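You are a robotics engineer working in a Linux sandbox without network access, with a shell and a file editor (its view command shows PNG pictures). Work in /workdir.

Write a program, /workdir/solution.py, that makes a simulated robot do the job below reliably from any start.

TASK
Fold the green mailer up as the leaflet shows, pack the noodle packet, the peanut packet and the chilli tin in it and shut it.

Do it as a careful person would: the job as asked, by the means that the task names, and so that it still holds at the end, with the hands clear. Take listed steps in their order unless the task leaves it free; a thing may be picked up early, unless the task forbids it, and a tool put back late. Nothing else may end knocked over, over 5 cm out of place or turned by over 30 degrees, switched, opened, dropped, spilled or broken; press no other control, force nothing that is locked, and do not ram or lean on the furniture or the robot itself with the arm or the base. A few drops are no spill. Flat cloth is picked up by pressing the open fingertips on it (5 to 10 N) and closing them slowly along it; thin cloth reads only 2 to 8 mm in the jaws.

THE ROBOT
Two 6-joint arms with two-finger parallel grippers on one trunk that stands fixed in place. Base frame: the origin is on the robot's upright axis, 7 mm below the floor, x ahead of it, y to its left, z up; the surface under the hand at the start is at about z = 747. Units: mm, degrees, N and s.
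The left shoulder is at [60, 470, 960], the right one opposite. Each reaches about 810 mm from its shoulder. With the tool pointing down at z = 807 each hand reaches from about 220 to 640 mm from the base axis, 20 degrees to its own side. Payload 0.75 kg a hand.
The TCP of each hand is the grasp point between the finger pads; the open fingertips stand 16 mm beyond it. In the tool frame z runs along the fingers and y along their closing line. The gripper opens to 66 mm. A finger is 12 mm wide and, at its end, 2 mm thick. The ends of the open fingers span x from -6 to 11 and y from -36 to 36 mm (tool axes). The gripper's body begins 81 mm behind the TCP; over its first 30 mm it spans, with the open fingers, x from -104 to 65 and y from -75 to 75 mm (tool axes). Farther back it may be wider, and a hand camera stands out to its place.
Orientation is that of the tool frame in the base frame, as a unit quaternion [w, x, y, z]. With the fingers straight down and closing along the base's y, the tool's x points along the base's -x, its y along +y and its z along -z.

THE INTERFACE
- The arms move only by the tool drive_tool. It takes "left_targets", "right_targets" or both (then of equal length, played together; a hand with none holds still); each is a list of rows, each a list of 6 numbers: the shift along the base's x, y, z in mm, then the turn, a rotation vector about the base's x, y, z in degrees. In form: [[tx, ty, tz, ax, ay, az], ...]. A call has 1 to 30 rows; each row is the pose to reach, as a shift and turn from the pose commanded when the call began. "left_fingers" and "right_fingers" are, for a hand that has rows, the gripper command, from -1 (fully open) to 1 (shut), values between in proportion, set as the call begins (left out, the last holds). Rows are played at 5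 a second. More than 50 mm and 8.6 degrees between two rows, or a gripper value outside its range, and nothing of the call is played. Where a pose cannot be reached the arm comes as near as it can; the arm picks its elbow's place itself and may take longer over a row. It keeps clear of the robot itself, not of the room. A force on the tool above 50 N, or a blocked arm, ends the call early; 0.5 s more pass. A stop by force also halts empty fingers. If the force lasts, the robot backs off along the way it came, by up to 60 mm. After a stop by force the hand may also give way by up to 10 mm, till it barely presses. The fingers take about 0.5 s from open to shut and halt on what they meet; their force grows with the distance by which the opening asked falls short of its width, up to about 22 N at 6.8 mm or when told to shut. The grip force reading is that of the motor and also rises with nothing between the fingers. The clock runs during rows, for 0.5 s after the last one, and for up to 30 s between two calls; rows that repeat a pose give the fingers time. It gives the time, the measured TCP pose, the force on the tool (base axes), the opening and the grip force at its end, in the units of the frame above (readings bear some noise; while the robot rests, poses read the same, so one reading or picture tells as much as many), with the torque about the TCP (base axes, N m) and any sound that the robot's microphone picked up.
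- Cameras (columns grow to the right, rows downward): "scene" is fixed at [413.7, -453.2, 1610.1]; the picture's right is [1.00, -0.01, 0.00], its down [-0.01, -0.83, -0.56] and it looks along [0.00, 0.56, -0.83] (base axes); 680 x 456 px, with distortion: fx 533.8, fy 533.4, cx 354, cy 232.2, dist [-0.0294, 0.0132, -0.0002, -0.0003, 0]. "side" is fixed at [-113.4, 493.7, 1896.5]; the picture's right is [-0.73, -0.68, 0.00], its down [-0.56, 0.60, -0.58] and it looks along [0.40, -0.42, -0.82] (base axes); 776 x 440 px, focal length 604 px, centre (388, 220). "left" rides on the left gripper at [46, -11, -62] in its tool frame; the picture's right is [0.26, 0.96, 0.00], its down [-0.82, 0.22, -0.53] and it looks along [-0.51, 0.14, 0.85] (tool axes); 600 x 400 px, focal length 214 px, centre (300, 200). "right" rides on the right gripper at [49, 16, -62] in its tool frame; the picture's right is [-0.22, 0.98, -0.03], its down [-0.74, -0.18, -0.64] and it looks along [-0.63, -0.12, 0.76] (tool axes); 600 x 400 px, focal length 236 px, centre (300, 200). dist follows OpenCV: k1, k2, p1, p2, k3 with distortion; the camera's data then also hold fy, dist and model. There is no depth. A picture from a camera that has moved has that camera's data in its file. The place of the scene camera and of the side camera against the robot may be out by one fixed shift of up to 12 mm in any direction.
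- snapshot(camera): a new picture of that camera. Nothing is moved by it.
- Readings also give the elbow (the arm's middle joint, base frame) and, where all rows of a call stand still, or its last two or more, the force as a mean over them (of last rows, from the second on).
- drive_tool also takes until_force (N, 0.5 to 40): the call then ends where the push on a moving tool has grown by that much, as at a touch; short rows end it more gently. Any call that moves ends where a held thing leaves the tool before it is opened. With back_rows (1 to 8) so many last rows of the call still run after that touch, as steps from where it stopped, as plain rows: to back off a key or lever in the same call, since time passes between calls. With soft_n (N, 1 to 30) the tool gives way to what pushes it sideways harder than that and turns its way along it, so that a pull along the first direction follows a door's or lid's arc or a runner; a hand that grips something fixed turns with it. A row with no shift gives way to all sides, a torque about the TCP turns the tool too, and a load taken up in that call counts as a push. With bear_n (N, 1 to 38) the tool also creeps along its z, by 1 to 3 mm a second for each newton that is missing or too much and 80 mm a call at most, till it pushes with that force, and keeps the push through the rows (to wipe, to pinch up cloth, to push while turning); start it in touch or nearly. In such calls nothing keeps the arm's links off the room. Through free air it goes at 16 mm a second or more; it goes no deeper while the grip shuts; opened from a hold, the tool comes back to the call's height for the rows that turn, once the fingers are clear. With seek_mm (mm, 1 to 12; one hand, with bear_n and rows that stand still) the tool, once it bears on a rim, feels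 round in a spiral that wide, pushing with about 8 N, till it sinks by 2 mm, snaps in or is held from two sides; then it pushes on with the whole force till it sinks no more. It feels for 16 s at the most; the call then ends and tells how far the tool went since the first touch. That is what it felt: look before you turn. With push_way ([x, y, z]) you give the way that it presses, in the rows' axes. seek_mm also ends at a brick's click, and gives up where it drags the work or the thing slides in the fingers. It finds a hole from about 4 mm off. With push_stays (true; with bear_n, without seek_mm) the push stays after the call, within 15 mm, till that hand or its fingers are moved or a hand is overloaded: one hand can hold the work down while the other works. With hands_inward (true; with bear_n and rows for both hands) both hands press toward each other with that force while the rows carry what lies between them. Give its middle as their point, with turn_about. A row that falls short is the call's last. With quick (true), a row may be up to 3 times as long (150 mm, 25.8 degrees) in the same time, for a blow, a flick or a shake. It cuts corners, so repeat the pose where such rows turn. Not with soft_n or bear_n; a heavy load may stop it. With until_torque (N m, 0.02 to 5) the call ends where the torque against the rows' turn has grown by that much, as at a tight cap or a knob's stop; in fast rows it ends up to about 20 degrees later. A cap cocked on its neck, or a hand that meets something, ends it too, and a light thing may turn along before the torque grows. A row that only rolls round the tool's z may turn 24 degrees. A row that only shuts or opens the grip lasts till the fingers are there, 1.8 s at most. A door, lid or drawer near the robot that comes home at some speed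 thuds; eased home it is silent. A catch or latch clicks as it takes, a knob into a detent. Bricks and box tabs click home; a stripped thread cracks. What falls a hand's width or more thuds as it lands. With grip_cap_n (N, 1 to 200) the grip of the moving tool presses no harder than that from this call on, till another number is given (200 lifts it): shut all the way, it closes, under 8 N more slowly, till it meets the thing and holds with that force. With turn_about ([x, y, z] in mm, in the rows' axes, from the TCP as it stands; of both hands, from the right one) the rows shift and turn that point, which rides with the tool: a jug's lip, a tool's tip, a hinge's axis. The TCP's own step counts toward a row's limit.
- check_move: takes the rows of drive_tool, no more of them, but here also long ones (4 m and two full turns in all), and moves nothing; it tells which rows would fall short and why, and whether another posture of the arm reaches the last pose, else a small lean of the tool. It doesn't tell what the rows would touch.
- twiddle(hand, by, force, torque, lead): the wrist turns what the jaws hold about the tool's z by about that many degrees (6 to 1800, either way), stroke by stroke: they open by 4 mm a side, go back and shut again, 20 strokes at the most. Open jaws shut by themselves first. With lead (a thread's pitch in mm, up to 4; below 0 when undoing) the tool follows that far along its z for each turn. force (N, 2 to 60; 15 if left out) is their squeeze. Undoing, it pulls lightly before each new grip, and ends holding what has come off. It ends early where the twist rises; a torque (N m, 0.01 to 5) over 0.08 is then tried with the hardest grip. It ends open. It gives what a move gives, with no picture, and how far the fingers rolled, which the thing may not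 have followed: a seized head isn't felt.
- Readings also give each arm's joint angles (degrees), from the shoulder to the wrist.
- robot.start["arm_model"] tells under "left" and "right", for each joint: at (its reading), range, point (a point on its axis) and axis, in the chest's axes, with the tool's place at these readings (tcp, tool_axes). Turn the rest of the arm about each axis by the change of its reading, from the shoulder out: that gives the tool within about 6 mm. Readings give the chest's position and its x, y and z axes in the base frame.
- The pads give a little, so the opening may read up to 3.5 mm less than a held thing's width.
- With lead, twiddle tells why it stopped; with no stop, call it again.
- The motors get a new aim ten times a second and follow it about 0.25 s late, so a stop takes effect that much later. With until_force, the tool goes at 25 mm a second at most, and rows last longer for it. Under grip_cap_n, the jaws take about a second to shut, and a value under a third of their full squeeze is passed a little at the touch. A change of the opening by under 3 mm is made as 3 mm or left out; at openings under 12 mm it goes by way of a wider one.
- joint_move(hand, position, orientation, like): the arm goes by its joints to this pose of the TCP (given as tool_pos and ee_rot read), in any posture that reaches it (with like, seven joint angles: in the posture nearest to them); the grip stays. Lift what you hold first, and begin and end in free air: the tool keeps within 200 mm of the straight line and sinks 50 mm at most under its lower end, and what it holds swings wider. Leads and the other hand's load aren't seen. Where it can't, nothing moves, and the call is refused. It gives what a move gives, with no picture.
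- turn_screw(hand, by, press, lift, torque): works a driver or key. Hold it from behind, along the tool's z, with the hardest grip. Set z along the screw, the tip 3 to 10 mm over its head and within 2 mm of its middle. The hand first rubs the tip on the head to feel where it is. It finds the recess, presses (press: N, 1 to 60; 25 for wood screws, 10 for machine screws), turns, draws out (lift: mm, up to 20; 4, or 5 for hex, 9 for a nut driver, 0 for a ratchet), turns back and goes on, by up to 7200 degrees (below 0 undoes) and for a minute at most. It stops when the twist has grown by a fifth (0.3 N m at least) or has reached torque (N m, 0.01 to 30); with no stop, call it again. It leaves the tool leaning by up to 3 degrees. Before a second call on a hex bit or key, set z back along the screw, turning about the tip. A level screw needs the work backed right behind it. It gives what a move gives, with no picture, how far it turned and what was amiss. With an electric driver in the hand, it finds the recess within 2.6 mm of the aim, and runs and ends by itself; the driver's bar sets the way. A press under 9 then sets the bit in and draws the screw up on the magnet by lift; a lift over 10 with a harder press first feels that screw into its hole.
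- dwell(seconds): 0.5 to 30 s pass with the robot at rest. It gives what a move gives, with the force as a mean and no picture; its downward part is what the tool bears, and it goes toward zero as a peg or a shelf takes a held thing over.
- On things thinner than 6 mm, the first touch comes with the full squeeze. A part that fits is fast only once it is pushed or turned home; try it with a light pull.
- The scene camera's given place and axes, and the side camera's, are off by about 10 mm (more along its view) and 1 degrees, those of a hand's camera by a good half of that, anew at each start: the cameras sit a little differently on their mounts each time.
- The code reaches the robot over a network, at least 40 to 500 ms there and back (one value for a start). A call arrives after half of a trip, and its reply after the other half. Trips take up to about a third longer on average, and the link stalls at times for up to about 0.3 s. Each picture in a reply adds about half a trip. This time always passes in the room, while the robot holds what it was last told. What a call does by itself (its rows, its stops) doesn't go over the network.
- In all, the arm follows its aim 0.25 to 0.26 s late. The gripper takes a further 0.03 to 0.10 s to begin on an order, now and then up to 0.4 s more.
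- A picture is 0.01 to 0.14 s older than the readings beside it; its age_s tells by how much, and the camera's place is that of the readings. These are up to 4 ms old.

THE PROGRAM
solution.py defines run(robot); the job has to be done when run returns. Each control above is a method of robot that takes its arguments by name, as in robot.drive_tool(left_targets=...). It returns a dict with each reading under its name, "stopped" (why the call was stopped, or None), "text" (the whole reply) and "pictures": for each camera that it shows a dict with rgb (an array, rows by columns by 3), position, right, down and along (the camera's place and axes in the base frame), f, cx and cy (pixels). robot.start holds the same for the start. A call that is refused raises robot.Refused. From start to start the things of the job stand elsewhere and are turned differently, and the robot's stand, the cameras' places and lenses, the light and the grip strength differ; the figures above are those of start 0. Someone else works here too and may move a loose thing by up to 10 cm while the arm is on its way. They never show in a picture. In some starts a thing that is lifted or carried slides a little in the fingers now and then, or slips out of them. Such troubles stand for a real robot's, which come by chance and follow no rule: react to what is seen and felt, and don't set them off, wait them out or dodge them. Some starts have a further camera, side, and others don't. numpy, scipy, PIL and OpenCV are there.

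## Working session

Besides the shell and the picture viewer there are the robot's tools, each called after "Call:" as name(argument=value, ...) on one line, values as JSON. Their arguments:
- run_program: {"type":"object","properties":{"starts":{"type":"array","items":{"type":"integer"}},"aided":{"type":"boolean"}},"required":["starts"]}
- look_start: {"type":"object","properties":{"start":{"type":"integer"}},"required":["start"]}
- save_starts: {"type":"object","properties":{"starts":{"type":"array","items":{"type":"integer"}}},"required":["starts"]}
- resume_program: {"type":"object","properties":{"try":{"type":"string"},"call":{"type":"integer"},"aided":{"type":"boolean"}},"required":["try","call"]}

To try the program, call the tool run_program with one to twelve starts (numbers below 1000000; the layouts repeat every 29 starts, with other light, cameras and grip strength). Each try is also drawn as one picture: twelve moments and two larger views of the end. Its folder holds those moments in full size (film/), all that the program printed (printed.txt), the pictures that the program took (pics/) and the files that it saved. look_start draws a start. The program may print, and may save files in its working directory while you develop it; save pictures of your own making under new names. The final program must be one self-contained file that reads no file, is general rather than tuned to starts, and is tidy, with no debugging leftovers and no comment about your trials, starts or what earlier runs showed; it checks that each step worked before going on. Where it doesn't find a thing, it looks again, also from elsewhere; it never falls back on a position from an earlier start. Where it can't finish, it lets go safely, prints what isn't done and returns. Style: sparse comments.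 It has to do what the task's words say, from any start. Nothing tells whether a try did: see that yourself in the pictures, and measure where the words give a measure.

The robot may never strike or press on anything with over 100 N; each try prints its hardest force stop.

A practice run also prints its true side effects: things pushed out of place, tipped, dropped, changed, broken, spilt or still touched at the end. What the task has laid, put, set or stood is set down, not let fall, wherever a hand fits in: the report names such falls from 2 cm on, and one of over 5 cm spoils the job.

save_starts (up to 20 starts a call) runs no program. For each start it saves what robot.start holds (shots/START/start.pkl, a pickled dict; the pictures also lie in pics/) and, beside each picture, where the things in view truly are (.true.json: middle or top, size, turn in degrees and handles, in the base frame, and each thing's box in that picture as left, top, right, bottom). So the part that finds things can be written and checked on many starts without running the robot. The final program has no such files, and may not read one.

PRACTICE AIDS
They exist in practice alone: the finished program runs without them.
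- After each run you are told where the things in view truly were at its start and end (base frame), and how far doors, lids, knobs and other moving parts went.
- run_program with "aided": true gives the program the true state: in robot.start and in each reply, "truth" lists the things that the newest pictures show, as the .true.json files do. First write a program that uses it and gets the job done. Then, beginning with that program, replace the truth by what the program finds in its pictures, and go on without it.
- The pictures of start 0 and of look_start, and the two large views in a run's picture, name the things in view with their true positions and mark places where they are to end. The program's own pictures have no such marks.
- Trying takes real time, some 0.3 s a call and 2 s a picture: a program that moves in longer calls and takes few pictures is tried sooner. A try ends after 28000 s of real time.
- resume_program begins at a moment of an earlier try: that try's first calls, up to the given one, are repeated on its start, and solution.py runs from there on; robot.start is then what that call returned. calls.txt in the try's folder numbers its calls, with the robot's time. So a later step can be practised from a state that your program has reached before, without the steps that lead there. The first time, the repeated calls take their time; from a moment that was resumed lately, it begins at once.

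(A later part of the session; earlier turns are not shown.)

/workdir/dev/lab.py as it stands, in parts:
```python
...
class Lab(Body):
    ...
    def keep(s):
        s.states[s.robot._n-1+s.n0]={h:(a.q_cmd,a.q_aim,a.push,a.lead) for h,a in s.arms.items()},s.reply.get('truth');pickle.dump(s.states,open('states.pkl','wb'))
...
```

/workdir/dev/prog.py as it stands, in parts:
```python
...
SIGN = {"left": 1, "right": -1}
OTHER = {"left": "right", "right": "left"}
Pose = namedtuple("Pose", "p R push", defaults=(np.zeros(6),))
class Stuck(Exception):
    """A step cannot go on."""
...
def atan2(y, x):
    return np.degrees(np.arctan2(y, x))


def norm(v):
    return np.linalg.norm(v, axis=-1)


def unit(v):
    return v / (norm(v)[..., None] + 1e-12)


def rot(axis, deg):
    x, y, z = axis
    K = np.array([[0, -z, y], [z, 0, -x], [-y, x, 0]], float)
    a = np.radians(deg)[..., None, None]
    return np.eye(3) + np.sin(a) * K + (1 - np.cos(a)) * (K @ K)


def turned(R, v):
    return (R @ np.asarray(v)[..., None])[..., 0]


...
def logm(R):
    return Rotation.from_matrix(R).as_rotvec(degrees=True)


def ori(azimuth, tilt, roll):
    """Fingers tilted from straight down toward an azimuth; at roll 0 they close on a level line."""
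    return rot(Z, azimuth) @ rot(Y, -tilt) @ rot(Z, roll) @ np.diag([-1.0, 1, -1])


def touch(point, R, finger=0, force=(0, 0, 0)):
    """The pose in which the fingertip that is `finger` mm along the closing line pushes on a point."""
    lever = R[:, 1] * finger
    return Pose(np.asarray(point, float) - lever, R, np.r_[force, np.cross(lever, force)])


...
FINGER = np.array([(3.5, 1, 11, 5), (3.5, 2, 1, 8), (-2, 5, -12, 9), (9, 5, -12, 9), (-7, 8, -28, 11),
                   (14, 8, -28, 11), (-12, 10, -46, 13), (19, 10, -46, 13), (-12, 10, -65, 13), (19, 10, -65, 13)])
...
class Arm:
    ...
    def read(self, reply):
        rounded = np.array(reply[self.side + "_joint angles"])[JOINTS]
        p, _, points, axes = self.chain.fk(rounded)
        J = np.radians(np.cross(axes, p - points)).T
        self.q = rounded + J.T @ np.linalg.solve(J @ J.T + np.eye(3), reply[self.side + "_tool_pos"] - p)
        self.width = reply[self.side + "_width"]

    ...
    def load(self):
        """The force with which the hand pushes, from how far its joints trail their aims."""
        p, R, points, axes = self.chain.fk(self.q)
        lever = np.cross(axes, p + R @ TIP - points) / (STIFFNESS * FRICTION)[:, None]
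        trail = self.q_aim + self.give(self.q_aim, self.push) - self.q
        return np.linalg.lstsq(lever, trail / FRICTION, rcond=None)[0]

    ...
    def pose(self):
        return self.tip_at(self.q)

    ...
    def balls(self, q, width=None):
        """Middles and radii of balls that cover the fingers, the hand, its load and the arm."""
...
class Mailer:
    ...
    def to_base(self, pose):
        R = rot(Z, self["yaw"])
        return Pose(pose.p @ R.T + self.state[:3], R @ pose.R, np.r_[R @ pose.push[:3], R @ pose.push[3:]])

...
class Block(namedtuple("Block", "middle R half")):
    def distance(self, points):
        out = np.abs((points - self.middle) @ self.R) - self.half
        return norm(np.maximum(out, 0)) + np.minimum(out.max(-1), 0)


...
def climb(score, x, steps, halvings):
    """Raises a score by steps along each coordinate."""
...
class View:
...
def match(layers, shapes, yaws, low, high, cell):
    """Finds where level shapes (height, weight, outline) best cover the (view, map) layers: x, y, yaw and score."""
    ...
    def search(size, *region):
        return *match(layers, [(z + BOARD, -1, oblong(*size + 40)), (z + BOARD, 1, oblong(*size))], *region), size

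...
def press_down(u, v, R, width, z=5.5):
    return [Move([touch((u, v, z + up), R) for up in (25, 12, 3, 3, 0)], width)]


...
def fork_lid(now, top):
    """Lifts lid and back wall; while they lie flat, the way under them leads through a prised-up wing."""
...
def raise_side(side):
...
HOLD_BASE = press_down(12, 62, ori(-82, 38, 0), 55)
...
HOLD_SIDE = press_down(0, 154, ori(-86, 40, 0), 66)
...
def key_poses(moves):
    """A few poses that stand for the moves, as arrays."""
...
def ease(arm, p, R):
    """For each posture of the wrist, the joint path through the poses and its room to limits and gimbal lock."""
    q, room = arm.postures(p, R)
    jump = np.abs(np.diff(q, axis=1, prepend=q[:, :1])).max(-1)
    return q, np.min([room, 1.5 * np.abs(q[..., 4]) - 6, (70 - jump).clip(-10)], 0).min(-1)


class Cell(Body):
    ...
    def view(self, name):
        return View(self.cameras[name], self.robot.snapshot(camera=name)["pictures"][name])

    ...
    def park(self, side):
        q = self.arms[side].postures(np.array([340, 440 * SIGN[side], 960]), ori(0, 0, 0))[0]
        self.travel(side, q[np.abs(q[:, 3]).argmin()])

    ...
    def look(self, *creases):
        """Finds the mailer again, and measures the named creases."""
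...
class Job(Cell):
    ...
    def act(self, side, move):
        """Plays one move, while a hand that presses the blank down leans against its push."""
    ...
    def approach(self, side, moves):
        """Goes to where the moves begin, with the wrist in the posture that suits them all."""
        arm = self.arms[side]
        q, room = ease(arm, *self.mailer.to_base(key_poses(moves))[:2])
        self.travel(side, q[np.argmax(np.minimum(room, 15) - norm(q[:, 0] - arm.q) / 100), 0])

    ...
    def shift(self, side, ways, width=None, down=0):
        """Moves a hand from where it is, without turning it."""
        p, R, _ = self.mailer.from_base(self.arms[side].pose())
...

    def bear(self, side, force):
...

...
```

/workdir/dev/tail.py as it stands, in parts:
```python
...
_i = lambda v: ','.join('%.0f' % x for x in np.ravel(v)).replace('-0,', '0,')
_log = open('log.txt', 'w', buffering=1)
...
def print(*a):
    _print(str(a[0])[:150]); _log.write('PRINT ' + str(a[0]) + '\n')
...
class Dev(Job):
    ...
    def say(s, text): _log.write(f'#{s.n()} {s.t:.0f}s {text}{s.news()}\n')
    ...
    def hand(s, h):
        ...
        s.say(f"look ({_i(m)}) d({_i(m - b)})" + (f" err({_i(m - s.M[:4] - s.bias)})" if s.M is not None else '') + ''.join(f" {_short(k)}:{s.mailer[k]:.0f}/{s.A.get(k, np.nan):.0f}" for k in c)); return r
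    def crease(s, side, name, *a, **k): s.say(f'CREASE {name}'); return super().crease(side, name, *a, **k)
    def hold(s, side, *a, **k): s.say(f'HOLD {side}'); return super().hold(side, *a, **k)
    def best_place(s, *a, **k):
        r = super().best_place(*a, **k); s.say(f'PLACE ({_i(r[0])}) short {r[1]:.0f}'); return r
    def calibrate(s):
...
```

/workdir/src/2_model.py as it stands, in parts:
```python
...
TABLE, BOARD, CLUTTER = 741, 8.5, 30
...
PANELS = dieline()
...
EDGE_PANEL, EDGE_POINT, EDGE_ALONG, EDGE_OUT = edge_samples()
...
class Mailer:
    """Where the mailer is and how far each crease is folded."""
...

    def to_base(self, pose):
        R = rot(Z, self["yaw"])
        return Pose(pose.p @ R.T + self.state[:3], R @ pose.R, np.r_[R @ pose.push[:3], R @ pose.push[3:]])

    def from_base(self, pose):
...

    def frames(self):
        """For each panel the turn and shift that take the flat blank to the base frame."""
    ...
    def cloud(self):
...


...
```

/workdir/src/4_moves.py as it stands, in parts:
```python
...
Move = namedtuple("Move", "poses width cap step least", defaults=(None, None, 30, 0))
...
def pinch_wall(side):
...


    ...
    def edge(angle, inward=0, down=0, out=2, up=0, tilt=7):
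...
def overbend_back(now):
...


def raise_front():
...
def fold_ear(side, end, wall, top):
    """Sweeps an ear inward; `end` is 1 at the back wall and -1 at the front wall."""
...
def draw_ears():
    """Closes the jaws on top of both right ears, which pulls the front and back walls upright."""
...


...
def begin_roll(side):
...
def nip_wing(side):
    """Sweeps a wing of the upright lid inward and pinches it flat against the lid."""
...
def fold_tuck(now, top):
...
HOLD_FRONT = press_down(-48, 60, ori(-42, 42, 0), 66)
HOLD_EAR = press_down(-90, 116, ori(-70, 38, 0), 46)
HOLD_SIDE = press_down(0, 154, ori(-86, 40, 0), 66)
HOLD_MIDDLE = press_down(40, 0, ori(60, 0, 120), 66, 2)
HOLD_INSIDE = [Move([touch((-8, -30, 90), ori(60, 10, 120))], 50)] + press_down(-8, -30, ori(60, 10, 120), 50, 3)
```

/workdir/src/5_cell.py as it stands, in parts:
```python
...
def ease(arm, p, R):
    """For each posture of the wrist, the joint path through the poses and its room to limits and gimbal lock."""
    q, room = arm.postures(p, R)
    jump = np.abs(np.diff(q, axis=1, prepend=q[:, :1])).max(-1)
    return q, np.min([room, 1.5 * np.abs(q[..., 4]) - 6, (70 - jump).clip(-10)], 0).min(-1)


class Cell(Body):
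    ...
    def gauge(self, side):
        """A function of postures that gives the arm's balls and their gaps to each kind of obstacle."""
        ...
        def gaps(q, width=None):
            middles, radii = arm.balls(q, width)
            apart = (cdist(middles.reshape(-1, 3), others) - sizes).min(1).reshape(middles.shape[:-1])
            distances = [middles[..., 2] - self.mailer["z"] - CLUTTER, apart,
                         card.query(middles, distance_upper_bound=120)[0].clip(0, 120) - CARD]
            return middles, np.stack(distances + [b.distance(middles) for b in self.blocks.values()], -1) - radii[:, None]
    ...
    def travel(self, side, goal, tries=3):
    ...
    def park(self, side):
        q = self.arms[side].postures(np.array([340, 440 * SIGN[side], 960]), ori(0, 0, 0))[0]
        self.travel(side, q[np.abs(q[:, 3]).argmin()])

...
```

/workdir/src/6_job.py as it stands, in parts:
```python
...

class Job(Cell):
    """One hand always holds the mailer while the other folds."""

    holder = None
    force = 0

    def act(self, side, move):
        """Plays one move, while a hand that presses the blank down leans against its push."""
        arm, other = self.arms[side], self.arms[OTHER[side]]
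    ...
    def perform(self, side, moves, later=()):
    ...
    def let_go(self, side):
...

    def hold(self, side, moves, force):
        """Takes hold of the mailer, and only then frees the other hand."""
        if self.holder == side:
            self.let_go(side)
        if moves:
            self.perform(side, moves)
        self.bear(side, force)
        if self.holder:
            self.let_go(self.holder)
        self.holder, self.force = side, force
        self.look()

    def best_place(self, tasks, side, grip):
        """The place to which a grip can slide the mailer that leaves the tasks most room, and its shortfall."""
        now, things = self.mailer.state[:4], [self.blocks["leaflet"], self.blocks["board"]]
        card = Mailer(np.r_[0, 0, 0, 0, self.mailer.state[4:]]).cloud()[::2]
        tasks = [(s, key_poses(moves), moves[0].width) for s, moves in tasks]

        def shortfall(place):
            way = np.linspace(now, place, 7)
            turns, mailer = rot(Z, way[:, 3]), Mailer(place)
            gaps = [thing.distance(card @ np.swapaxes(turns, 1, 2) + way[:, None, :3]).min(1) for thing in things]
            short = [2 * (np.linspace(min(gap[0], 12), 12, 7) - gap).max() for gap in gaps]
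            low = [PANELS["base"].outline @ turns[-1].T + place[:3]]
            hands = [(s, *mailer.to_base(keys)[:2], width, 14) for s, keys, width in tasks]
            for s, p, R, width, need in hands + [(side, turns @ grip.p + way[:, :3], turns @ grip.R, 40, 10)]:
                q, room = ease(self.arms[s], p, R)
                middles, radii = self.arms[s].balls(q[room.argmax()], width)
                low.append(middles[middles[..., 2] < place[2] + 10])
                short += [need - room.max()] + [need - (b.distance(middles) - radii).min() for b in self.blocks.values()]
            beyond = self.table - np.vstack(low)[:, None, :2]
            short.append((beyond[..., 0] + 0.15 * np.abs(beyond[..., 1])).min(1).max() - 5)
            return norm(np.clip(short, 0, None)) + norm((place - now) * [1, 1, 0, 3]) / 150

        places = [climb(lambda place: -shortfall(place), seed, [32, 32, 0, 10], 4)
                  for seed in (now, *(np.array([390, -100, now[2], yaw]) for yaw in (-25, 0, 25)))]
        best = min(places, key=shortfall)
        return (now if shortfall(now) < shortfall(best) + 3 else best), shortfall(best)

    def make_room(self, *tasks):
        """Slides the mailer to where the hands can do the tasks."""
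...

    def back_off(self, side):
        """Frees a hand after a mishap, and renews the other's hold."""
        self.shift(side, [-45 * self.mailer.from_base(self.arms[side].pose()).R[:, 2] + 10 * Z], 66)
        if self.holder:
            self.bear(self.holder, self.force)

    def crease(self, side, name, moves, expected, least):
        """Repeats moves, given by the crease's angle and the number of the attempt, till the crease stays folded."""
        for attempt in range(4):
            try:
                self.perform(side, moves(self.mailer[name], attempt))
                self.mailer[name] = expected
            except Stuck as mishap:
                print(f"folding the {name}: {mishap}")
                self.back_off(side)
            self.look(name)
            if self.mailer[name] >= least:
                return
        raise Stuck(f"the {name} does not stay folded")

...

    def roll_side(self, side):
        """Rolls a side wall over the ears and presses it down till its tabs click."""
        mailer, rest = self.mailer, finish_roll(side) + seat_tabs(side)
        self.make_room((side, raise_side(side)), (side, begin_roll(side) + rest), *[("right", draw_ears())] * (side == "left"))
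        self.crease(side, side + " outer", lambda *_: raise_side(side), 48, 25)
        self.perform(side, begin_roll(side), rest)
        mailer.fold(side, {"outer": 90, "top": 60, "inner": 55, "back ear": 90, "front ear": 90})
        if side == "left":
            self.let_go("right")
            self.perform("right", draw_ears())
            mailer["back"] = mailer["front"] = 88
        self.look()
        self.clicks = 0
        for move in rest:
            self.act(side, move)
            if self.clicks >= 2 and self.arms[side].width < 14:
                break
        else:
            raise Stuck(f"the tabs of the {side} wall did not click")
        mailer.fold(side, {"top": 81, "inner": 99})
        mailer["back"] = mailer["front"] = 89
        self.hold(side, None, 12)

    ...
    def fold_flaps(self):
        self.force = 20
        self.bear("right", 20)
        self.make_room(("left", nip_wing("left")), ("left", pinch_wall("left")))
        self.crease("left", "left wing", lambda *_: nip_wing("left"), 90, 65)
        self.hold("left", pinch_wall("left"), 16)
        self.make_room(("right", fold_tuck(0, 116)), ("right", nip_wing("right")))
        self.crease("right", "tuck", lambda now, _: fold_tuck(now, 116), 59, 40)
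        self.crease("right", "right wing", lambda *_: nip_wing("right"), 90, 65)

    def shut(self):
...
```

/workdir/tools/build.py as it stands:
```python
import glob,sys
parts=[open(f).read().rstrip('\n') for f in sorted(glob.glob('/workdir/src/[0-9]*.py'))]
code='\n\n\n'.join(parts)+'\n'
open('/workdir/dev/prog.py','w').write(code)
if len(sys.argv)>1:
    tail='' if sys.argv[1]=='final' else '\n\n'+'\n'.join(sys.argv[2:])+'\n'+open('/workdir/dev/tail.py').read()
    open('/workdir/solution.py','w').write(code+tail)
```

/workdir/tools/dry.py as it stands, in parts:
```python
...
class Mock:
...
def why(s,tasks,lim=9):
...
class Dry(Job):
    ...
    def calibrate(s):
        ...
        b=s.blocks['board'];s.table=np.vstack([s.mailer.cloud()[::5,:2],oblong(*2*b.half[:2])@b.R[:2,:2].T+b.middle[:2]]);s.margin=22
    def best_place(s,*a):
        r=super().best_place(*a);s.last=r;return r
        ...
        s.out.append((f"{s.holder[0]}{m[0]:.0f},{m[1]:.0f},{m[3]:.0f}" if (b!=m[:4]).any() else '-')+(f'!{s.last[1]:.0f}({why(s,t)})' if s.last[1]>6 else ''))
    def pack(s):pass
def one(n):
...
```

```bash
cd /workdir && cat > /tmp/try.py <<'EOF'
RESUME=('096',1)
def TRY(j):
    for side,R,w,f,d in [('left',ori(-82,38,0),55,9,(0,40,0)),('left',ori(-82,20,0),55,9,(0,-40,0)),('left',ori(-82,8,0),55,9,(0,40,0)),('left',ori(-82,0,0),55,9,(0,-40,0)),('left',ori(-82,0,0),55,20,(0,40,0)),
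                         ('left',ori(-82,38,0),55,20,(0,-40,0)),('left',ori(-82,50,0),55,9,(0,40,0)),
                         ('right',ori(60,0,120),66,9,(0,-40,0)),('right',ori(60,20,180),66,9,(0,40,0)),('right',ori(60,40,180),66,9,(0,-40,0)),('right',ori(60,30,90),0,9,(0,40,0))]:
        try:
            mv=press_down(12,40*SIGN[side],R,w,3)
            j.approach(side,mv); j.act(side,mv[0]); j.bear(side,f); j.view('scene')
            a=j.arms[side];M0=j.M.copy();p0=a.pose().p
            j.shift(side,np.linspace(0,1,6)[:,None]*d,down=f); j.view('scene')
            _log.write(f'RES {side} {_i(logm(R@ori(0,0,0).T))} f{f} hand {_i(a.pose().p-p0)} box {_i(j.M-M0)} L {_i(a.load())}\n')
            j.bear(side,0);j.shift(side,[25*Z]);j.look()
            if side=='left' and R[2,2]>-.65:j.park('left')
        except Stuck as e:_log.write(f'RES {e}\n')
EOF
python3 tools/build.py dev "$(cat /tmp/try.py)"
```

```text
(no output)
```

Call:
resume_program(try="096_start12", call=48, aided=true)

```text
start 12: the program ran to its end; ended at 157 s after 91 calls; force stops 0; side effects: none; picture: runs/097_start12/film.png
truly, at the start (base frame, mm): green mailer middle [331.0, -129.0, 747.0], turned -90.0 degrees; noodle packet middle [297.0, 224.0, 764.0], turned 72.0 degrees; green mailer inside top [335.0, -129.0, 749.0], turned -90.0 degrees; peanut packet middle [385.0, 182.0, 763.0], turned -5.0 degrees; chilli tin middle [452.0, 210.0, 763.0], turned -78.0 degrees; green mailer front wall middle [243.0, -129.0, 747.0], turned to 0.0 degrees (shut 90.0, open 0.0); green mailer back wall middle [419.0, -128.0, 747.0], turned to -0.0 degrees (shut 90.0, open 0.0); small goods board middle [379.0, 206.0, 750.0], turned -99.0 degrees; green mailer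 left outer wall middle [330.0, -4.0, 747.0], turned to -0.0 degrees (shut 90.0, open 0.0); green mailer left front ear middle [244.0, -14.0, 747.0], turned to -0.0 degrees (shut 90.0, open 0.0); green mailer left back ear middle [417.0, -13.0, 747.0], turned to 0.0 degrees (shut 90.0, open 0.0); green mailer left wall top middle [330.0, 31.0, 747.0], turned to 0.0 degrees (shut 90.0, open 0.0); green mailer right outer wall middle [331.0, -254.0, 747.0], turned to -0.0 degrees (shut 90.0, open 0.0); green mailer right front ear middle [245.0, -244.0, 747.0], turned to -0.0 degrees (shut 90.0, open 0.0); green mailer right back ear middle [418.0, -243.0, 747.0], turned to 0.0 degrees (shut 90.0, open 0.0); green mailer left inner wall middle [330.0, 66.0, 747.0], turned to 0.0 degrees (shut 90.0, open 0.0)
truly, at the end (base frame, mm): green mailer middle [331.0, -136.0, 748.0], turned -88.0 degrees; noodle packet middle [297.0, 224.0, 764.0], turned 72.0 degrees; green mailer inside top [335.0, -136.0, 749.0], turned -88.0 degrees; peanut packet middle [385.0, 182.0, 763.0], turned -5.0 degrees; chilli tin middle [452.0, 210.0, 763.0], turned -78.0 degrees; green mailer back wall middle [419.0, -134.0, 748.0], turned to 0.0 degrees (shut 90.0, open 0.0); green mailer front wall middle [243.0, -139.0, 748.0], turned to 0.0 degrees (shut 90.0, open 0.0); green mailer right outer wall middle [334.0, -261.0, 748.0], turned to 0.0 degrees (shut 90.0, open 0.0); green mailer right back ear middle [420.0, -249.0, 748.0], turned to 0.0 degrees (shut 90.0, open 0.0); green mailer left outer wall middle [327.0, -11.0, 748.0], turned to 0.0 degrees (shut 90.0, open 0.0); green mailer right front ear middle [247.0, -254.0, 748.0], turned to 0.0 degrees (shut 90.0, open 0.0);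 green mailer right wall top middle [335.0, -296.0, 748.0], turned to 0.0 degrees (shut 90.0, open 0.0); green mailer left back ear middle [414.0, -19.0, 748.0], turned to 0.0 degrees (shut 90.0, open 0.0); green mailer lid middle [505.0, -132.0, 748.0], turned to -0.0 degrees (shut 90.0, open 0.0); green mailer left front ear middle [241.0, -24.0, 748.0], turned to 0.0 degrees (shut 90.0, open 0.0); green mailer left wall top middle [327.0, 23.0, 748.0], turned to 0.0 degrees (shut 90.0, open 0.0)
truly, parts that move: green mailer front wall turns from 90 (shut) to 0 (open) degrees: 0 at the start, 0 to 0 on the way, 0 at the end; green mailer back wall turns from 90 (shut) to 0 (open) degrees: -0 at the start, -0 to -0 on the way, 0 at the end; green mailer left outer wall turns from 90 (shut) to 0 (open) degrees: -0 at the start, -0 to 0.1 on the way, 0 at the end; green mailer left front ear turns from 90 (shut) to 0 (open) degrees: -0 at the start, -0 to -0 on the way, 0 at the end; green mailer left back ear turns from 90 (shut) to 0 (open) degrees: 0 at the start, 0 to 0 on the way, 0 at the end; green mailer left wall top turns from 90 (shut) to 0 (open) degrees: 0 at the start, 0 to 0 on the way, 0 at the end; green mailer right outer wall turns from 90 (shut) to 0 (open) degrees: -0 at the start, -0 to 0.1 on the way, 0 at the end; green mailer right front ear turns from 90 (shut) to 0 (open) degrees: -0 at the start, -0 to -0 on the way, 0 at the end
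marks 0:0 1:48 2:139 sim 157 real 169
```

```bash
cd /workdir && grep RES runs/097*/log.txt
```

```text
RES left -27,-31,-79 f9 hand -7,35,0 box -1,7,0,0,0 L 2,0,-5
RES left -14,-16,-81 f9 hand 12,-33,0 box 1,-4,0,1,0 L 1,-6,-12
RES the left hand does not reach [347. -85. 763.]
RES the left hand does not reach [347. -85. 776.]
RES the left hand does not reach [347. -85. 776.]
RES left -27,-31,-79 f20 hand 15,-32,0 box 1,-3,0,0,0 L 2,-10,-26
RES left -36,-41,-76 f9 hand -2,39,-0 box 0,0,0,0,0 L 6,-11,-15
RES right 0,0,180 f9 hand -3,-35,0 box -1,-3,1,0,0 L 0,-4,-7
RES right 21,12,-119 f9 hand 9,31,0 box 1,1,0,0,0 L -1,5,-12
RES right 42,24,-114 f9 hand -3,-35,-0 box -2,-7,0,1,0 L -6,-10,3
RES right -10,-39,146 f9 hand 9,31,0 box 0,2,0,0,0 L -6,0,-10
```

```bash
cd /workdir && cat > /tmp/a.py <<'EOF'
import sys;sys.path[:0]=['/workdir/tools']
from dry import *
def f(n):
    j=Dry(Mock(pickle.load(open(f'/workdir/shots/{n}/start.pkl','rb'))));j.calibrate()
    def room(h,mv):
        a=j.arms[h];q,r=ease(a,*j.mailer.to_base(key_poses(mv))[:2]);m,rr=a.balls(q[r.argmax()],mv[0].width)
        g={k[0]:(b.distance(m)-rr).min() for k,b in j.blocks.items()};g['j']=r.max();k=min(g,key=g.get)
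        return '  .  ' if g[k]>10 else f'{k}{g[k]:<4.0f}'
    s=j.mailer.state
    return f"{n:2d} {s[0]:.0f},{s[1]:.0f},{s[3]:<3.0f} "+' '.join(room(*t) for t in [('left',HOLD_BASE),('left',HOLD_SIDE),('left',press_down(0,200,ori(-86,40,0),66)),('right',fork_lid(0,68)[:7]),('right',fork_lid(0,68)),('right',raise_side('right')[:5])])
from multiprocessing import Pool
print('\n'.join(Pool(2).map(f,range(29))))
EOF
python3 /tmp/a.py
```

```text
 0 373,-98,-9    .   b9    b-7     .     .     .  
 1 329,-144,0     .   b2    b-8     .     .     .  
 2 348,-74,-18   .   b-1   b-6     .     .     .  
 3 304,-155,-31 j6      .   b-3     .     .   p-31 
 4 246,-262,24  p-40  p-52  p-52    .     .     .  
 5 380,-277,31  j-12  p5    p-19  l-44  l-44    .  
 6 367,-139,3     .     .   b-8     .     .     .  
 7 318,-104,-3    .     .   b-9     .     .     .  
 8 442,-273,-9  j-40  j-12  b-4     .     .     .  
 9 350,-167,-23 j2      .   b-7     .     .     .  
10 343,-110,-10   .   b-8   b-9     .     .     .  
11 360,-112,22  j5    j4    p-8   j-8   j-8     .  
12 333,-134,0     .     .   b-5     .     .     .  
13 421,-212,-33 j-44  j-33  j-30    .     .     .  
14 355,-161,-15 j9      .   b-8     .     .     .  
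15 382,-142,-21 j3    b7    b-2     .     .     .  
16 336,-236,17  j7    j3    p-8     .     .     .  
17 363,-151,9     .   b-5   b-5     .     .     .  
18 237,-184,-12 p3    b-2   b-7     .     .   p-25 
19 320,-74,-35   .   b-3   b-5   j-10  j-10  p-29 
20 325,-49,-2    .   b6    b-7     .     .     .  
21 402,-255,9   j-13    .   b-4   j9    j9      .  
22 308,-176,-47 j-18  j-16  j-18  p-16  p-22  p-42 
23 383,-198,-18 j-13  b-11  b-11    .     .     .  
24 330,-180,4     .     .   b-5     .     .     .  
25 322,-107,34  p-2   p-42  p-47  l-37  l-37    .  
26 337,-137,21  j10   p-7   p-24    .     .     .  
27 338,-190,-4    .     .   b9      .     .     .  
28 462,-204,-36 j-61  j-55  j-55    .     .     .  
```

```bash
cd /workdir && python3 - <<'EOF'
import re
s=open('src/6_job.py').read()
a=s.index('    def hold(self');b=s.index('    def back_off')
new='''    def hold(self, side, moves, force):
        """Takes hold of the mailer, and only then frees the other hand."""
        def miss():
            return norm((self.mailer.from_base(self.arms[side].pose()).p - moves[-1].poses[-1].p) * [1, 1, 2])

        if moves and (self.holder != side or miss() > 10):
            if self.holder == side:
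                self.let_go(side)
            self.perform(side, moves)
        elif self.holder == side and self.force == force:
            return
        self.bear(side, force)
        if self.holder == OTHER[side]:
            self.let_go(self.holder)
        self.holder, self.force = side, force
        self.look()
        if moves and miss() > 14:
            raise Stuck(f"the {side} hand has no good hold")

    def shortfalls(self, side, keys, width):
        """How much a hand lacks of a good distance from its limits, from things and from the table's edge."""
        arm = self.arms[side]
        q, room = ease(arm, keys.p, keys.R)
        middles, radii = arm.balls(q[room.argmax()], width)
        gaps = [room.max()] + [(block.distance(middles) - radii).min() for block in self.blocks.values()]
        return [ROOM - gap for gap in gaps] + [self.overhang(middles[middles[..., 2] < self.mailer["z"] + 10])]

    def overhang(self, points):
        beyond = self.table - points[:, None, :2]
        return (beyond[..., 0] + 0.15 * np.abs(beyond[..., 1])).min(1).max(initial=0) - 5

    def card_gap(self, card, places):
        points = card @ np.swapaxes(rot(Z, places[..., 3]), -1, -2) + places[..., None, :3]
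        return np.min([self.blocks[name].distance(points).min(-1) for name in ("leaflet", "board")], 0)

    def best_place(self, tasks, later):
        """The place for the mailer that leaves the hands most room; None if the present one is about as good."""
        now, card = self.mailer.state[:4], self.mailer.local().cloud()[::2]
        keys = [(side, key_poses(moves), moves[0].width) for side, moves in [*tasks, *later]]
        grip = self.pinched() and self.mailer.from_base(self.arms[self.holder].pose())

        def cost(place, count=len(keys)):
            mailer, way = Mailer(place), np.linspace(now, place, 7 if grip else 2)
            gaps = self.card_gap(card, way)
            short = [[1.5 * (np.linspace(min(gaps[0], 12), 12, len(way)) - gaps).max(),
                      self.overhang(PANELS["base"].outline @ rot(Z, place[3]).T + place[:3])]]
            if grip:
                turns = rot(Z, way[:, 3])
                short[0] += self.shortfalls(self.holder, Pose(turns[1:] @ grip.p + way[1:, :3], turns[1:] @ grip.R), 9)
            short += [self.shortfalls(side, mailer.to_base(poses), width) for side, poses, width in keys[:count]]
            short = [np.sum(np.clip(part, 0, None) ** 4) for part in short]
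            return sum(short[:len(tasks) + 1]) ** 0.5 / 10 + sum(min(k ** 0.25, 30) for k in short[len(tasks) + 1:]) / 6

        if cost(now, len(tasks)) < 3:
            return None
        seeds = [now] + [np.array([390, -120, now[2], yaw]) for yaw in (-25, 0, 20, 40)]
        places = [climb(lambda place: -cost(place) - apart(place, now) / 150, seed, [32, 32, 0, 10], 4) for seed in seeds]
        best = min(places, key=lambda place: cost(place) + apart(place, now) / 150)
        return None if cost(now, len(tasks)) < cost(best, len(tasks)) + 3 or apart(best, now) < 6 else best

    def pushes(self):
        """Ways of a fingertip against the free edges that lie on the table, and where they take the mailer."""
        local = self.mailer.local()
        (R, t), card = local.frames(), local.cloud()
        points, tree = turned(R[EDGE_PANEL], EDGE_POINT) + t[EDGE_PANEL], cKDTree(card * [1, 1, 0.3])
        free = (points[:, 2] < 1) & (tree.query(points + 16 * EDGE_OUT)[0] > 14)
        for along in (-16, 16):
            free &= tree.query(points + along * EDGE_ALONG - 3 * EDGE_OUT)[0] < 6.5
        points, inward = points[free][::2], -EDGE_OUT[free][::2]
        middle = card.mean(0) * [1, 1, 0]
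        spin = np.cross(points - middle, inward) / np.mean(norm(card[card[:, 2] < 1] - middle) ** 2)
        pace = 4 / norm(inward + np.cross(spin, points - middle))[:, None]
        places = [np.tile(self.mailer.state[:4], (len(points), 1))]
        for _ in range(30):
            shift = turned(rot(Z, places[-1][:, 3]), inward - np.cross(spin, middle))
            places.append(places[-1] + np.c_[shift, np.degrees(spin[:, 2])] * pace)
        places = np.stack(places, 1)
        tips = [turned(rot(Z, places[..., 3]), (points - gap * inward)[:, None]) + places[..., :3] for gap in (4, 15)]
        return places, *tips

    def nudge(self, place):
        """Pushes the mailer toward a place with the shut fingertips; False if no push brings it nearer."""
        places, on, off = self.pushes()
        gaps = self.card_gap(self.mailer.local().cloud()[-len(EDGE_POINT) // 2::2], places)
        cost = apart(places, place) + 3 * np.maximum.accumulate((np.minimum(gaps[:, :1], 6) - gaps).clip(0), 1)
        gauges = {side: self.gauge(side) for side in SIGN}
        for i, k in zip(*np.unravel_index(np.argsort(cost, None), cost.shape)):
            if cost[i, k] > cost[i, 0] * 0.95 - 1:
                return False
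            way = np.array([off[i, 0] + 60 * Z, off[i, 0], *on[i, :k:4], on[i, k], on[i, k], off[i, k], off[i, k] + 60 * Z])
            for side, arm in self.arms.items():
                outward = atan2(*(on[i, 0] - arm.chain.shoulder)[1::-1])
                R = np.array([[ori(outward, tilt, roll)] * len(way) for tilt, roll in product((0, -20, 20, 36), (0, 90, -90))])
                q, room = ease(arm, way, R)
                for wrist, n in np.argwhere(room > 6):
                    gap = gauges[side](q[wrist, n], 0)[1]
                    if gap[..., 3:].min() > 4 and gap[:2, 2 * len(FINGER):, 2].min() > 3 and self.overhang(way) < 0:
                        self.park(OTHER[side])
                        self.travel(side, q[wrist, n, 0])
                        forces = 1.5 * unit(np.diff(way[1:-2], axis=0, prepend=way[1:2])) - 3 * Z
                        poses = [touch(p, R[n, 0], 0, f) for p, f in zip(way, [0 * Z, *forces, 0 * Z, 0 * Z])]
                        self.act(side, Move([self.mailer.from_base(pose) for pose in poses[:1] * 2 + poses], 0, step=18))
                        self.mailer.state[:4] = places[i, k]
                        return True

    def carry(self, place):
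        """Slides the mailer to a place by the wall that a hand pinches."""
        side, now = self.holder, self.mailer.state[:4]
        grip = touch(*self.mailer.from_base(self.arms[side].pose())[:2], 0, -4 * Z)
        way = [Mailer(k).to_base(grip) for k in (now, *np.linspace(now, place, int(apart(place, now) / 14) + 2))]
        self.act(side, Move([self.mailer.from_base(pose) for pose in way]))
        self.mailer.state[:4] = place
        self.bear(side, self.force)

    def pinched(self):
        return self.holder and self.arms[self.holder].width < 25

    def make_room(self, *tasks, later=()):
        """Moves the mailer to where the hands can do the tasks, and if possible the later ones too."""
        for _ in range(14):
            place = self.best_place(tasks, later)
            if place is None:
                return
            if self.pinched():
                self.carry(place)
            else:
                if self.holder:
                    self.let_go(self.holder)
                if not self.nudge(place):
                    return
            self.look()

'''
s=s[:a]+new+s[b:]
a=s.index('    def crease(');b=s.index('    def roll_side')
new='''    def crease(self, fold, later=()):
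        """Repeats a fold till its crease stays folded."""
        name, side, moves, grip, expected, least = fold
        for _ in range(4):
            before = self.mailer[name]
            try:
                self.make_room(*fold.tasks(self.mailer), later=later)
                if grip:
                    self.hold(OTHER[side], grip, 27 if side == "right" else 22)
                self.perform(side, moves(self.mailer))
                self.mailer[name] = expected
            except Stuck as mishap:
                print(f"folding the {name}: {mishap}")
                self.back_off(side)
            self.look(name)
            if self.mailer[name] >= least:
                return
        raise Stuck(f"the {name} does not stay folded")

    def creases(self, folds, ahead=()):
        for i, fold in enumerate(folds):
            mailer, later = Mailer(self.mailer.state), []
            for before, coming in zip([*folds, *ahead][i:i + 3], [*folds, *ahead][i + 1:]):
                mailer[before.name] = before.expected
                later += coming.tasks(mailer)
            self.crease(fold, later)

    def raise_back_wall(self):
        self.creases(BACK_WALL, FRONT_WALL + EARS)

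    def raise_front_wall(self):
        self.creases(FRONT_WALL, EARS)

    def fold_ears(self):
        self.creases(EARS, [SIDES["left"]])

'''
s=s[:a]+new+s[b:]
s=s.replace('''        self.make_room((side, raise_side(side)), (side, begin_roll(side) + rest), *[("right", draw_ears())] * (side == "left"))
        self.crease(side, side + " outer", lambda *_: raise_side(side), 48, 25)
''','''        tasks = [(side, begin_roll(side) + rest)] + [("right", HOLD_INSIDE), ("right", draw_ears())] * (side == "left")
        self.crease(SIDES[side], tasks)
        self.make_room(*tasks)
        if side == "left":
            self.hold("right", HOLD_INSIDE, 22)
''')
s=s.replace('''        self.make_room(("left", nip_wing("left")), ("left", pinch_wall("left")))
        self.crease("left", "left wing", lambda *_: nip_wing("left"), 90, 65)
        self.hold("left", pinch_wall("left"), 16)
        self.make_room(("right", fold_tuck(0, 116)), ("right", nip_wing("right")))
        self.crease("right", "tuck", lambda now, _: fold_tuck(now, 116), 59, 40)
        self.crease("right", "right wing", lambda *_: nip_wing("right"), 90, 65)
''','''        self.crease(WINGS["left"], [("left", pinch_wall("left"))])
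        self.make_room(("left", pinch_wall("left")))
        self.hold("left", pinch_wall("left"), 16)
        self.creases([TUCK, WINGS["right"]])
''')
s=s.replace("            before = self.mailer[name]\n","")
s=s.replace('''class Job(Cell):''','''ROOM = 14


def apart(a, b):
    return norm((a - b) * [1, 1, 0, 2.5])


class Job(Cell):''')
open('src/6_job.py','w').write(s)
s=open('src/4_moves.py').read()
s=s.replace("HOLD_MIDDLE = press_down(40, 0, ori(60, 0, 120), 66, 2)\n","")
s+='''

class Fold(namedtuple("Fold", "name side moves grip expected least")):
    """A crease, the hand and moves that fold it, the other hand's hold, and the angles it should and must keep."""

    def tasks(self, mailer):
        return [(self.side, self.moves(mailer))] + [(OTHER[self.side], self.grip)] * bool(self.grip)


BACK_WALL = [Fold("back", "right", lambda m: fork_lid(m["back"], 68), HOLD_BASE, 30, 20),
             Fold("back", "right", lambda m: fork_lid(m["back"], 108), HOLD_FRONT, 55, 42),
             Fold("back", "right", lambda m: overbend_back(m["back"]), HOLD_EAR, 78, 66)]
FRONT_WALL = [Fold("front", "right", lambda m: raise_front(), HOLD_SIDE, 78, 66)]
EARS = [Fold(f"{side} {wall} ear", side, lambda m, s=side, w=wall, e=end: fold_ear(s, e, m[w], 140), grip, 72, 45)
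        for side, grip in (("right", HOLD_SIDE), ("left", HOLD_INSIDE)) for wall, end in (("back", 1), ("front", -1))]
SIDES = {side: Fold(side + " outer", side, lambda m, s=side: raise_side(s), grip, 48, 25)
         for side, grip in (("left", HOLD_INSIDE), ("right", None))}
WINGS = {side: Fold(side + " wing", side, lambda m, s=side: nip_wing(s), None, 90, 65) for side in SIGN}
TUCK = Fold("tuck", "right", lambda m: fold_tuck(m["tuck"], 116), None, 59, 40)
'''
open('src/4_moves.py','w').write(s)
s=open('src/2_model.py').read()
s=s.replace('''    def to_base(self, pose):''','''    def local(self):
        return Mailer(np.r_[0, 0, 0, 0, self.state[4:]])

    def to_base(self, pose):''')
open('src/2_model.py','w').write(s)
s=open('src/5_cell.py').read()
s=s.replace("np.diff(q, axis=1, prepend=q[:, :1])","np.diff(q, axis=-2, prepend=q[..., :1, :])")
s=s.replace("            apart = (cdist","            between_arms = (cdist").replace("- CLUTTER, apart,","- CLUTTER, between_arms,")
s=s.replace('''        self.travel(side, q[np.abs(q[:, 3]).argmin()])''','''        q = q[np.abs(q[:, 3]).argmin()]
        if norm(q - self.arms[side].q) > 5:
            self.travel(side, q)''')
open('src/5_cell.py','w').write(s)
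s=open('tools/dry.py').read()
a=s.index('    def best_place');b=s.index('    def pack')
s=s[:a]+'''    def nudge(s,place):
        b=s.mailer.state[:4].copy();r=super().nudge(place);m=s.mailer.state
        s.k+=1 if r else .1;m[:4]+=s.rng.normal(size=4)*[1,1,0,.4]*(1.5+.08*apart(m[:4],b))*r;return r
    def make_room(s,*t,**k):
        b=s.mailer.state[:4].copy();s.k=0;super().make_room(*t,**k);m=s.mailer.state;w=why(s,t,5)
        s.out.append((f"{s.k:g}>{m[0]:.0f},{m[1]:.0f},{m[3]:.0f}" if (b!=m[:4]).any() or s.k else '-')+(f'({w})' if w else ''))
'''+s[b:]
open('tools/dry.py','w').write(s)
EOF
python3 tools/build.py && time python3 tools/dry.py 0 12 4 5
```

```text
0 - 1>359,-165,-3 3>420,-106,-22 - - - 1>391,-112,-3 - - -(0:boar4) - - 0>355,-104,-13 0>355,-104,-8 - - - - | 483s 62h cpu21
12 - 1>360,-130,-8 - 2>366,-162,-4 - - - - - 1.1>385,-86,-18(0:boar-7) 0>390,-84,-15 - 0>358,-104,-15 0>358,-104,-8 - - - - | 490s 63h cpu19
4 2>279,-226,2 0.1>279,-226,2(1:plat-48) 1.1>283,-248,4(1:plat-55) <folding the front: the left arm has no free way> <folding the front: the left arm has no free way> <folding the front: the left arm has no free way> STUCK raising the front wall: the right hand does not reach [ 457. -518.  841.] | 125s 19h cpu69
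5 3>289,-215,2 1.1>286,-252,4(1:j13 1:plat-50) 0.1>286,-252,4(1:plat-53) <folding the back: the left arm has no free way> 0.1>286,-252,4(1:plat-53) <folding the back: the left arm has no free way> 0.1>286,-252,4(1:plat-53) <folding the back: the left arm has no free way> 0.1>286,-252,4(1:plat-53) <folding the back: the left arm has no free way> STUCK raising the back wall: the right hand does not reach [ 393. -567.  943.] | 103s 15h cpu104
real	2m6.014s
user	3m31.841s
sys	0m0.969s
```

```bash
cd /workdir && python3 - <<'EOF'
s=open('dev/tail.py').read()
s=s.replace("def crease(s, side, name, *a, **k): s.say(f'CREASE {name}'); return super().crease(side, name, *a, **k)","def crease(s, fold, *a, **k): s.say(f'CREASE {fold.name}'); return super().crease(fold, *a, **k)")
s=s.replace("r = super().best_place(*a, **k); s.say(f'PLACE ({_i(r[0])}) short {r[1]:.0f}'); return r","r = super().best_place(*a, **k); r is None or s.say(f'PLACE ({_i(r)})'); return r")
s=s.replace("    def hold(s, side, *a, **k): s.say(f'HOLD {side}'); return super().hold(side, *a, **k)\n","")
open('dev/tail.py','w').write(s)
EOF
cat > tools/log.py <<'EOF'
"""tools/log.py RUN [from] [to] [level]: level 0 = headings, prints and crease looks; 1 = + lines with truth news; 2 = all"""
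import sys,glob,re
a=sys.argv[1:]+[None]*3
for d in sorted(glob.glob(f'/workdir/runs/{a[0]}' + ('' if '_' in a[0] else '_*'))):
    lo,hi,lv=int(a[1] or 0),int(a[2] or 9999),int(a[3] or 0);n=0;out=[]
    for l in open(d+'/log.txt'):
        m=re.match(r'#(\d+) \d+s +(.*)',l)
        if m:n=int(m[1]);l=m[2]
        l=l.strip()
        if not lo<=n<=hi:continue
        e=re.search(r'err\((.*?)\)',l);bad=e and max(abs(float(x)) for x in e[1].split(','))>2
        if lv==0:
            if l.startswith('look'):
                k=re.findall(r'\S+:\S+/\S+',l)
                if k or bad:out.append(f"#{n} "+' '.join(k+[e[0]]*bool(bad)))
            elif l.startswith(('PRINT','!','RES')) or not m and not l.startswith(('scene','side','left','right')):out.append(f'#{n} '+l[:130])
        elif lv==2 or '=' in l or bad or l[0].isupper() or l[0]=='!' or ':' in l or not m:
            out.append(f'{n} '+re.sub(r' (d|err)\(-?[01],-?[01],-?[01],-?[01]\)','',l)[:170])
    print(d.split('/')[-1],(' | ' if lv==0 else '\n').join(out))
EOF
python3 tools/build.py dev "RESUME=('096',1)"
```

```text
(no output)
```

Call:
resume_program(try="096_start12", call=48, aided=true)

```text
start 12: the program ran to its end; ended at 475 s after 288 calls; force stops 0; side effects: kit box lid is still touched; picture: runs/098_start12/film.png
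truly, at the start (base frame, mm): green mailer middle [331.0, -129.0, 747.0], turned -90.0 degrees; noodle packet middle [297.0, 224.0, 764.0], turned 72.0 degrees; green mailer inside top [335.0, -129.0, 749.0], turned -90.0 degrees; peanut packet middle [385.0, 182.0, 763.0], turned -5.0 degrees; chilli tin middle [452.0, 210.0, 763.0], turned -78.0 degrees; green mailer front wall middle [243.0, -129.0, 747.0], turned to 0.0 degrees (shut 90.0, open 0.0); green mailer back wall middle [419.0, -128.0, 747.0], turned to -0.0 degrees (shut 90.0, open 0.0); small goods board middle [379.0, 206.0, 750.0], turned -99.0 degrees; green mailer left outer wall middle [330.0, -4.0, 747.0], turned to -0.0 degrees (shut 90.0, open 0.0); green mailer left front ear middle [244.0, -14.0, 747.0], turned to -0.0 degrees (shut 90.0, open 0.0); green mailer left back ear middle [417.0, -13.0, 747.0], turned to 0.0 degrees (shut 90.0, open 0.0); green mailer left wall top middle [330.0, 31.0, 747.0], turned to 0.0 degrees (shut 90.0, open 0.0); green mailer right outer wall middle [331.0, -254.0, 747.0], turned to -0.0 degrees (shut 90.0, open 0.0); green mailer right front ear middle [245.0, -244.0, 747.0], turned to -0.0 degrees (shut 90.0, open 0.0); green mailer right back ear middle [418.0, -243.0, 747.0], turned to 0.0 degrees (shut 90.0, open 0.0); green mailer left inner wall middle [330.0, 66.0, 747.0], turned to 0.0 degrees (shut 90.0, open 0.0)
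truly, at the end (base frame, mm): green mailer middle [490.0, -104.0, 802.0], turned -159.0 degrees; noodle packet middle [297.0, 224.0, 764.0], turned 72.0 degrees; green mailer inside top [491.0, -107.0, 798.0], turned -159.0 degrees; peanut packet middle [385.0, 182.0, 763.0], turned -5.0 degrees; chilli tin middle [452.0, 210.0, 763.0], turned -78.0 degrees; green mailer right lid wing middle [441.0, -268.0, 750.0], turned to 6.3 degrees (shut 90.0, open 0.0); green mailer lid middle [539.0, -230.0, 747.0], turned to -0.0 degrees (shut 90.0, open 0.0); green mailer tuck flap middle [569.0, -307.0, 748.0], turned to 0.2 degrees (shut 90.0, open 0.0); green mailer right back ear middle [417.0, -183.0, 772.0], turned to 74.7 degrees (shut 90.0, open 0.0); green mailer back wall middle [507.0, -149.0, 748.0], turned to 72.9 degrees (shut 90.0, open 0.0); green mailer right outer wall middle [376.0, -155.0, 803.0], turned to 10.2 degrees (shut 90.0, open 0.0); green mailer right front ear middle [403.0, -160.0, 861.0], turned to 62.8 degrees (shut 90.0, open 0.0); green mailer right wall top middle [346.0, -172.0, 805.0], turned to 0.4 degrees (shut 90.0, open 0.0); green mailer front wall middle [492.0, -109.0, 878.0], turned to 61.5 degrees (shut 90.0, open 0.0); green mailer right inner wall middle [317.0, -190.0, 807.0], turned to 0.4 degrees (shut 90.0, open 0.0); small goods board middle [379.0, 206.0, 750.0], turned -99.0 degrees
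truly, parts that move: green mailer front wall turns from 90 (shut) to 0 (open) degrees: 0 at the start, 0 to 138.4 on the way, 61.5 at the end; green mailer back wall turns from 90 (shut) to 0 (open) degrees: -0 at the start, -0 to 147.6 on the way, 72.9 at the end; green mailer left outer wall turns from 90 (shut) to 0 (open) degrees: -0 at the start, -0.1 to 91.9 on the way, 40 at the end; green mailer left front ear turns from 90 (shut) to 0 (open) degrees: -0 at the start, -5.1 to 127.1 on the way, 68.9 at the end; green mailer left back ear turns from 90 (shut) to 0 (open) degrees: 0 at the start, -9.7 to 134.7 on the way, 73.1 at the end; green mailer left wall top turns from 90 (shut) to 0 (open) degrees: 0 at the start, -0.1 to 10.9 on the way, 0.3 at the end; green mailer right outer wall turns from 90 (shut) to 0 (open) degrees: -0 at the start, -0 to 10.2 on the way, 10.2 at the end; green mailer right front ear turns from 90 (shut) to 0 (open) degrees: -0 at the start, -5.1 to 133.3 on the way, 62.8 at the end
folding the front: the right arm has no free way
STUCK step 4: the left hand does not reach [441. -86. 829.]
marks 0:0 1:48 2:115 3:149 4:221 sim 475 real 597
```

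```bash
cd /workdir && python3 tools/log.py 098
```

```text
098_start12 #68 back:29/28 | #97 back:52/108 | #115 back:81/148 | #129 PRINT folding the front: the right arm has no free way | #135 front:-0/-0 | #149 front:77/76 | #159 Rbe:72/76 | #191 Rfe:75/73 | #212 Lbe:72/74 | #221 Lfe:68/70 | #234 Louter:121/45 | #265 err(49,-98,-54,90) | #272 err(-7,-119,-55,90) | #278 err(-6,-120,-55,90) | #284 err(-12,-122,-55,92) | #290 err(-6,-120,-55,90) | #296 err(-12,-123,-55,91) | #302 err(-6,-120,-55,90) | #308 err(-7,-120,-55,90) | #314 err(-7,-121,-55,89) | #320 err(-13,-123,-55,92) | #327 err(-7,-120,-55,90) | #334 err(-7,-120,-55,90) | #336 PRINT STUCK step 4: the left hand does not reach [441. -86. 829.] | #336 PRINT marks 0:0 1:48 2:115 3:149 4:221 sim 475 real 597
```

```bash
cd /workdir && python3 tools/log.py 098 68 266 1 | cut -c1-150
```

```text
098_start12 68 look (335,-127,748,1) back:29/28
68 CREASE back
68 PLACE (363,-175,748,-12)
74 l(35,199,59) e(2,4,-1) L(-1,-1,1) w0 M=333,-162,748,1,0 back=26
78 PLACE (365,-178,748,-12)
80 l(-2,189,59) e(0,1,-1) L(-1,2,2) w0 M=355,-156,748,-11,0
93 r(131,-59,57) e(1,-2,-1) L(1,2,-0) w66 back=30
94 r(2,-72,73) e(-2,0,-0) L(-2,1,-5) w66 back=108
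97 look (360,-154,748,-11) back:52/108
97 CREASE back
99 l(-49,57,30) e(-1,0,-0) L(-8,10,3) w66 back=51
111 r(15,-59,51) e(-5,1,-2) L(0,2,-5) w0 back=134
112 r(8,-60,36) e(-2,1,4) L(-3,5,-20) w0 back=148 Rbe=-25
113 r(82,-197,43) e(-3,3,2) L(1,-1,-1) w0 Lbe=-10 Rbe=-7
115 look (359,-155,748,-11) back:81/148
115 STEP 2 raising the front wall
115 CREASE front
123 look (359,-155,748,-11) back=80
129 PRINT folding the front: the right arm has no free way
135 look (359,-154,748,-11) front:-0/-0
139 r(-91,30,6) e(-3,0,-2) L(5,3,-2) w54 front=2
142 r(-87,30,44) e(-9,0,-3) L(9,3,2) w55 M=360,-155,781,-10,13 front=10 Louter=2 Ltop=11
143 r(-48,28,53) e(4,-1,-1) L(2,-2,5) w44 M=364,-159,754,-8,2 front=66 Ltop=2
144 r(-3,29,36) e(4,-1,-1) L(2,-2,-3) w34 M=364,-160,747,-8,0 front=138 Louter=-0 Lfe=-5 Rfe=-5
145 r(-60,29,94) e(0,-1,-1) L(-2,-4,4) w34 front=76 Lfe=-1 Rfe=-1
149 look (369,-158,748,-8) d(10,-4,0,3) front:77/76
149 STEP 3 folding the ears in
149 CREASE right back ear
153 r(86,-137,13) e(11,-12,2) L(1,8,-6) w0 Ltop=0 Rbe=-17
154 r(29,-65,15) e(0,0,-0) L(0,0,3) w0 back=74 Rbe=137
155 r(34,-166,26) e(-1,0,-0) L(0,0,-1) w0 Rbe=76
159 look (369,-156,748,-8) d(0,2,0,0) err(1,2,-1,-0) Rbe:72/76
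159 CREASE right front ear
159 PLACE (366,-164,748,-2)
167 l(41,210,58) e(-2,0,-2) L(-4,4,4) w0 M=359,-161,747,-5,0
185 r(-78,-124,10) e(-3,0,1) L(1,-1,3) w0 front=81 Rfe=9
186 r(-29,-66,17) e(2,-2,-0) L(0,1,2) w0 front=72 Rfe=133
187 r(-36,-165,30) e(0,0,2) L(2,1,-1) w0 Rfe=73
191 look (362,-159,748,-5) Rfe:75/73
191 CREASE left back ear
207 l(29,65,17) e(0,1,2) L(-1,1,0) w0 Lbe=135
208 l(37,165,26) e(1,0,-1) L(-3,3,1) w0 Lbe=74
212 look (365,-160,748,-4) d(2,0,0,1) err(2,1,0,1) Lbe:72/74
212 CREASE left front ear
215 l(-78,123,12) e(-3,-2,2) L(6,-10,-4) w0 front=80 Lfe=9
216 l(-25,67,19) e(5,3,2) L(0,-1,-0) w0 front=72 Lfe=127
217 l(-36,164,28) e(0,-1,-1) L(1,-1,-1) w0 Lfe=70
221 look (363,-160,748,-4) d(-2,0,0,-0) Lfe:68/70
221 STEP 4 closing the side walls
221 CREASE left outer
225 l(-2,194,8) e(-2,1,-3) L(3,-6,-1) w57 Louter=2
228 l(-6,176,65) e(-6,-7,2) L(-2,2,1) w36 Louter=24 Ltop=11 Linner=10
229 l(2,61,120) e(5,4,1) L(0,-2,-1) w46 front=67 back=70 Louter=92 Lfe=94 Lbe=95 Linner=8
230 l(-2,191,92) e(-1,0,-1) L(1,0,-1) w46 Louter=45 Lfe=70 Lbe=74 Ltop=1 Linner=1
234 look (364,-160,748,-4) Louter:121/45
234 PLACE (422,-112,748,-25)
241 r(-90,-149,60) e(1,-2,-0) L(-2,0,3) w0 M=371,-97,747,-14,0
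243 PLACE (440,-63,748,-24)
245 r(-79,-172,59) e(2,-2,-1) L(-2,0,4) w0 M=393,-54,747,-23,0
247 PLACE (453,-24,748,-23)
249 r(-8,-191,59) e(4,-2,-1) L(-2,2,-1) w0 M=413,-16,747,-26,0
253 PLACE (441,-6,748,-26)
255 r(0,-222,59) e(3,-1,-1) L(-1,1,-1) w0 M=419,-5,747,-27,0
257 PLACE (456,-22,748,-22)
261 l(-31,-109,58) e(-1,0,-2) L(-2,2,2) w0 M=492,-120,801,-66,73 front=61 back=73 Louter=40 Router=10 Rfe=63
265 look (545,-217,748,24) d(98,-201,0,41) err(49,-98,-54,90)
265 PLACE (481,-65,748,-16)
```

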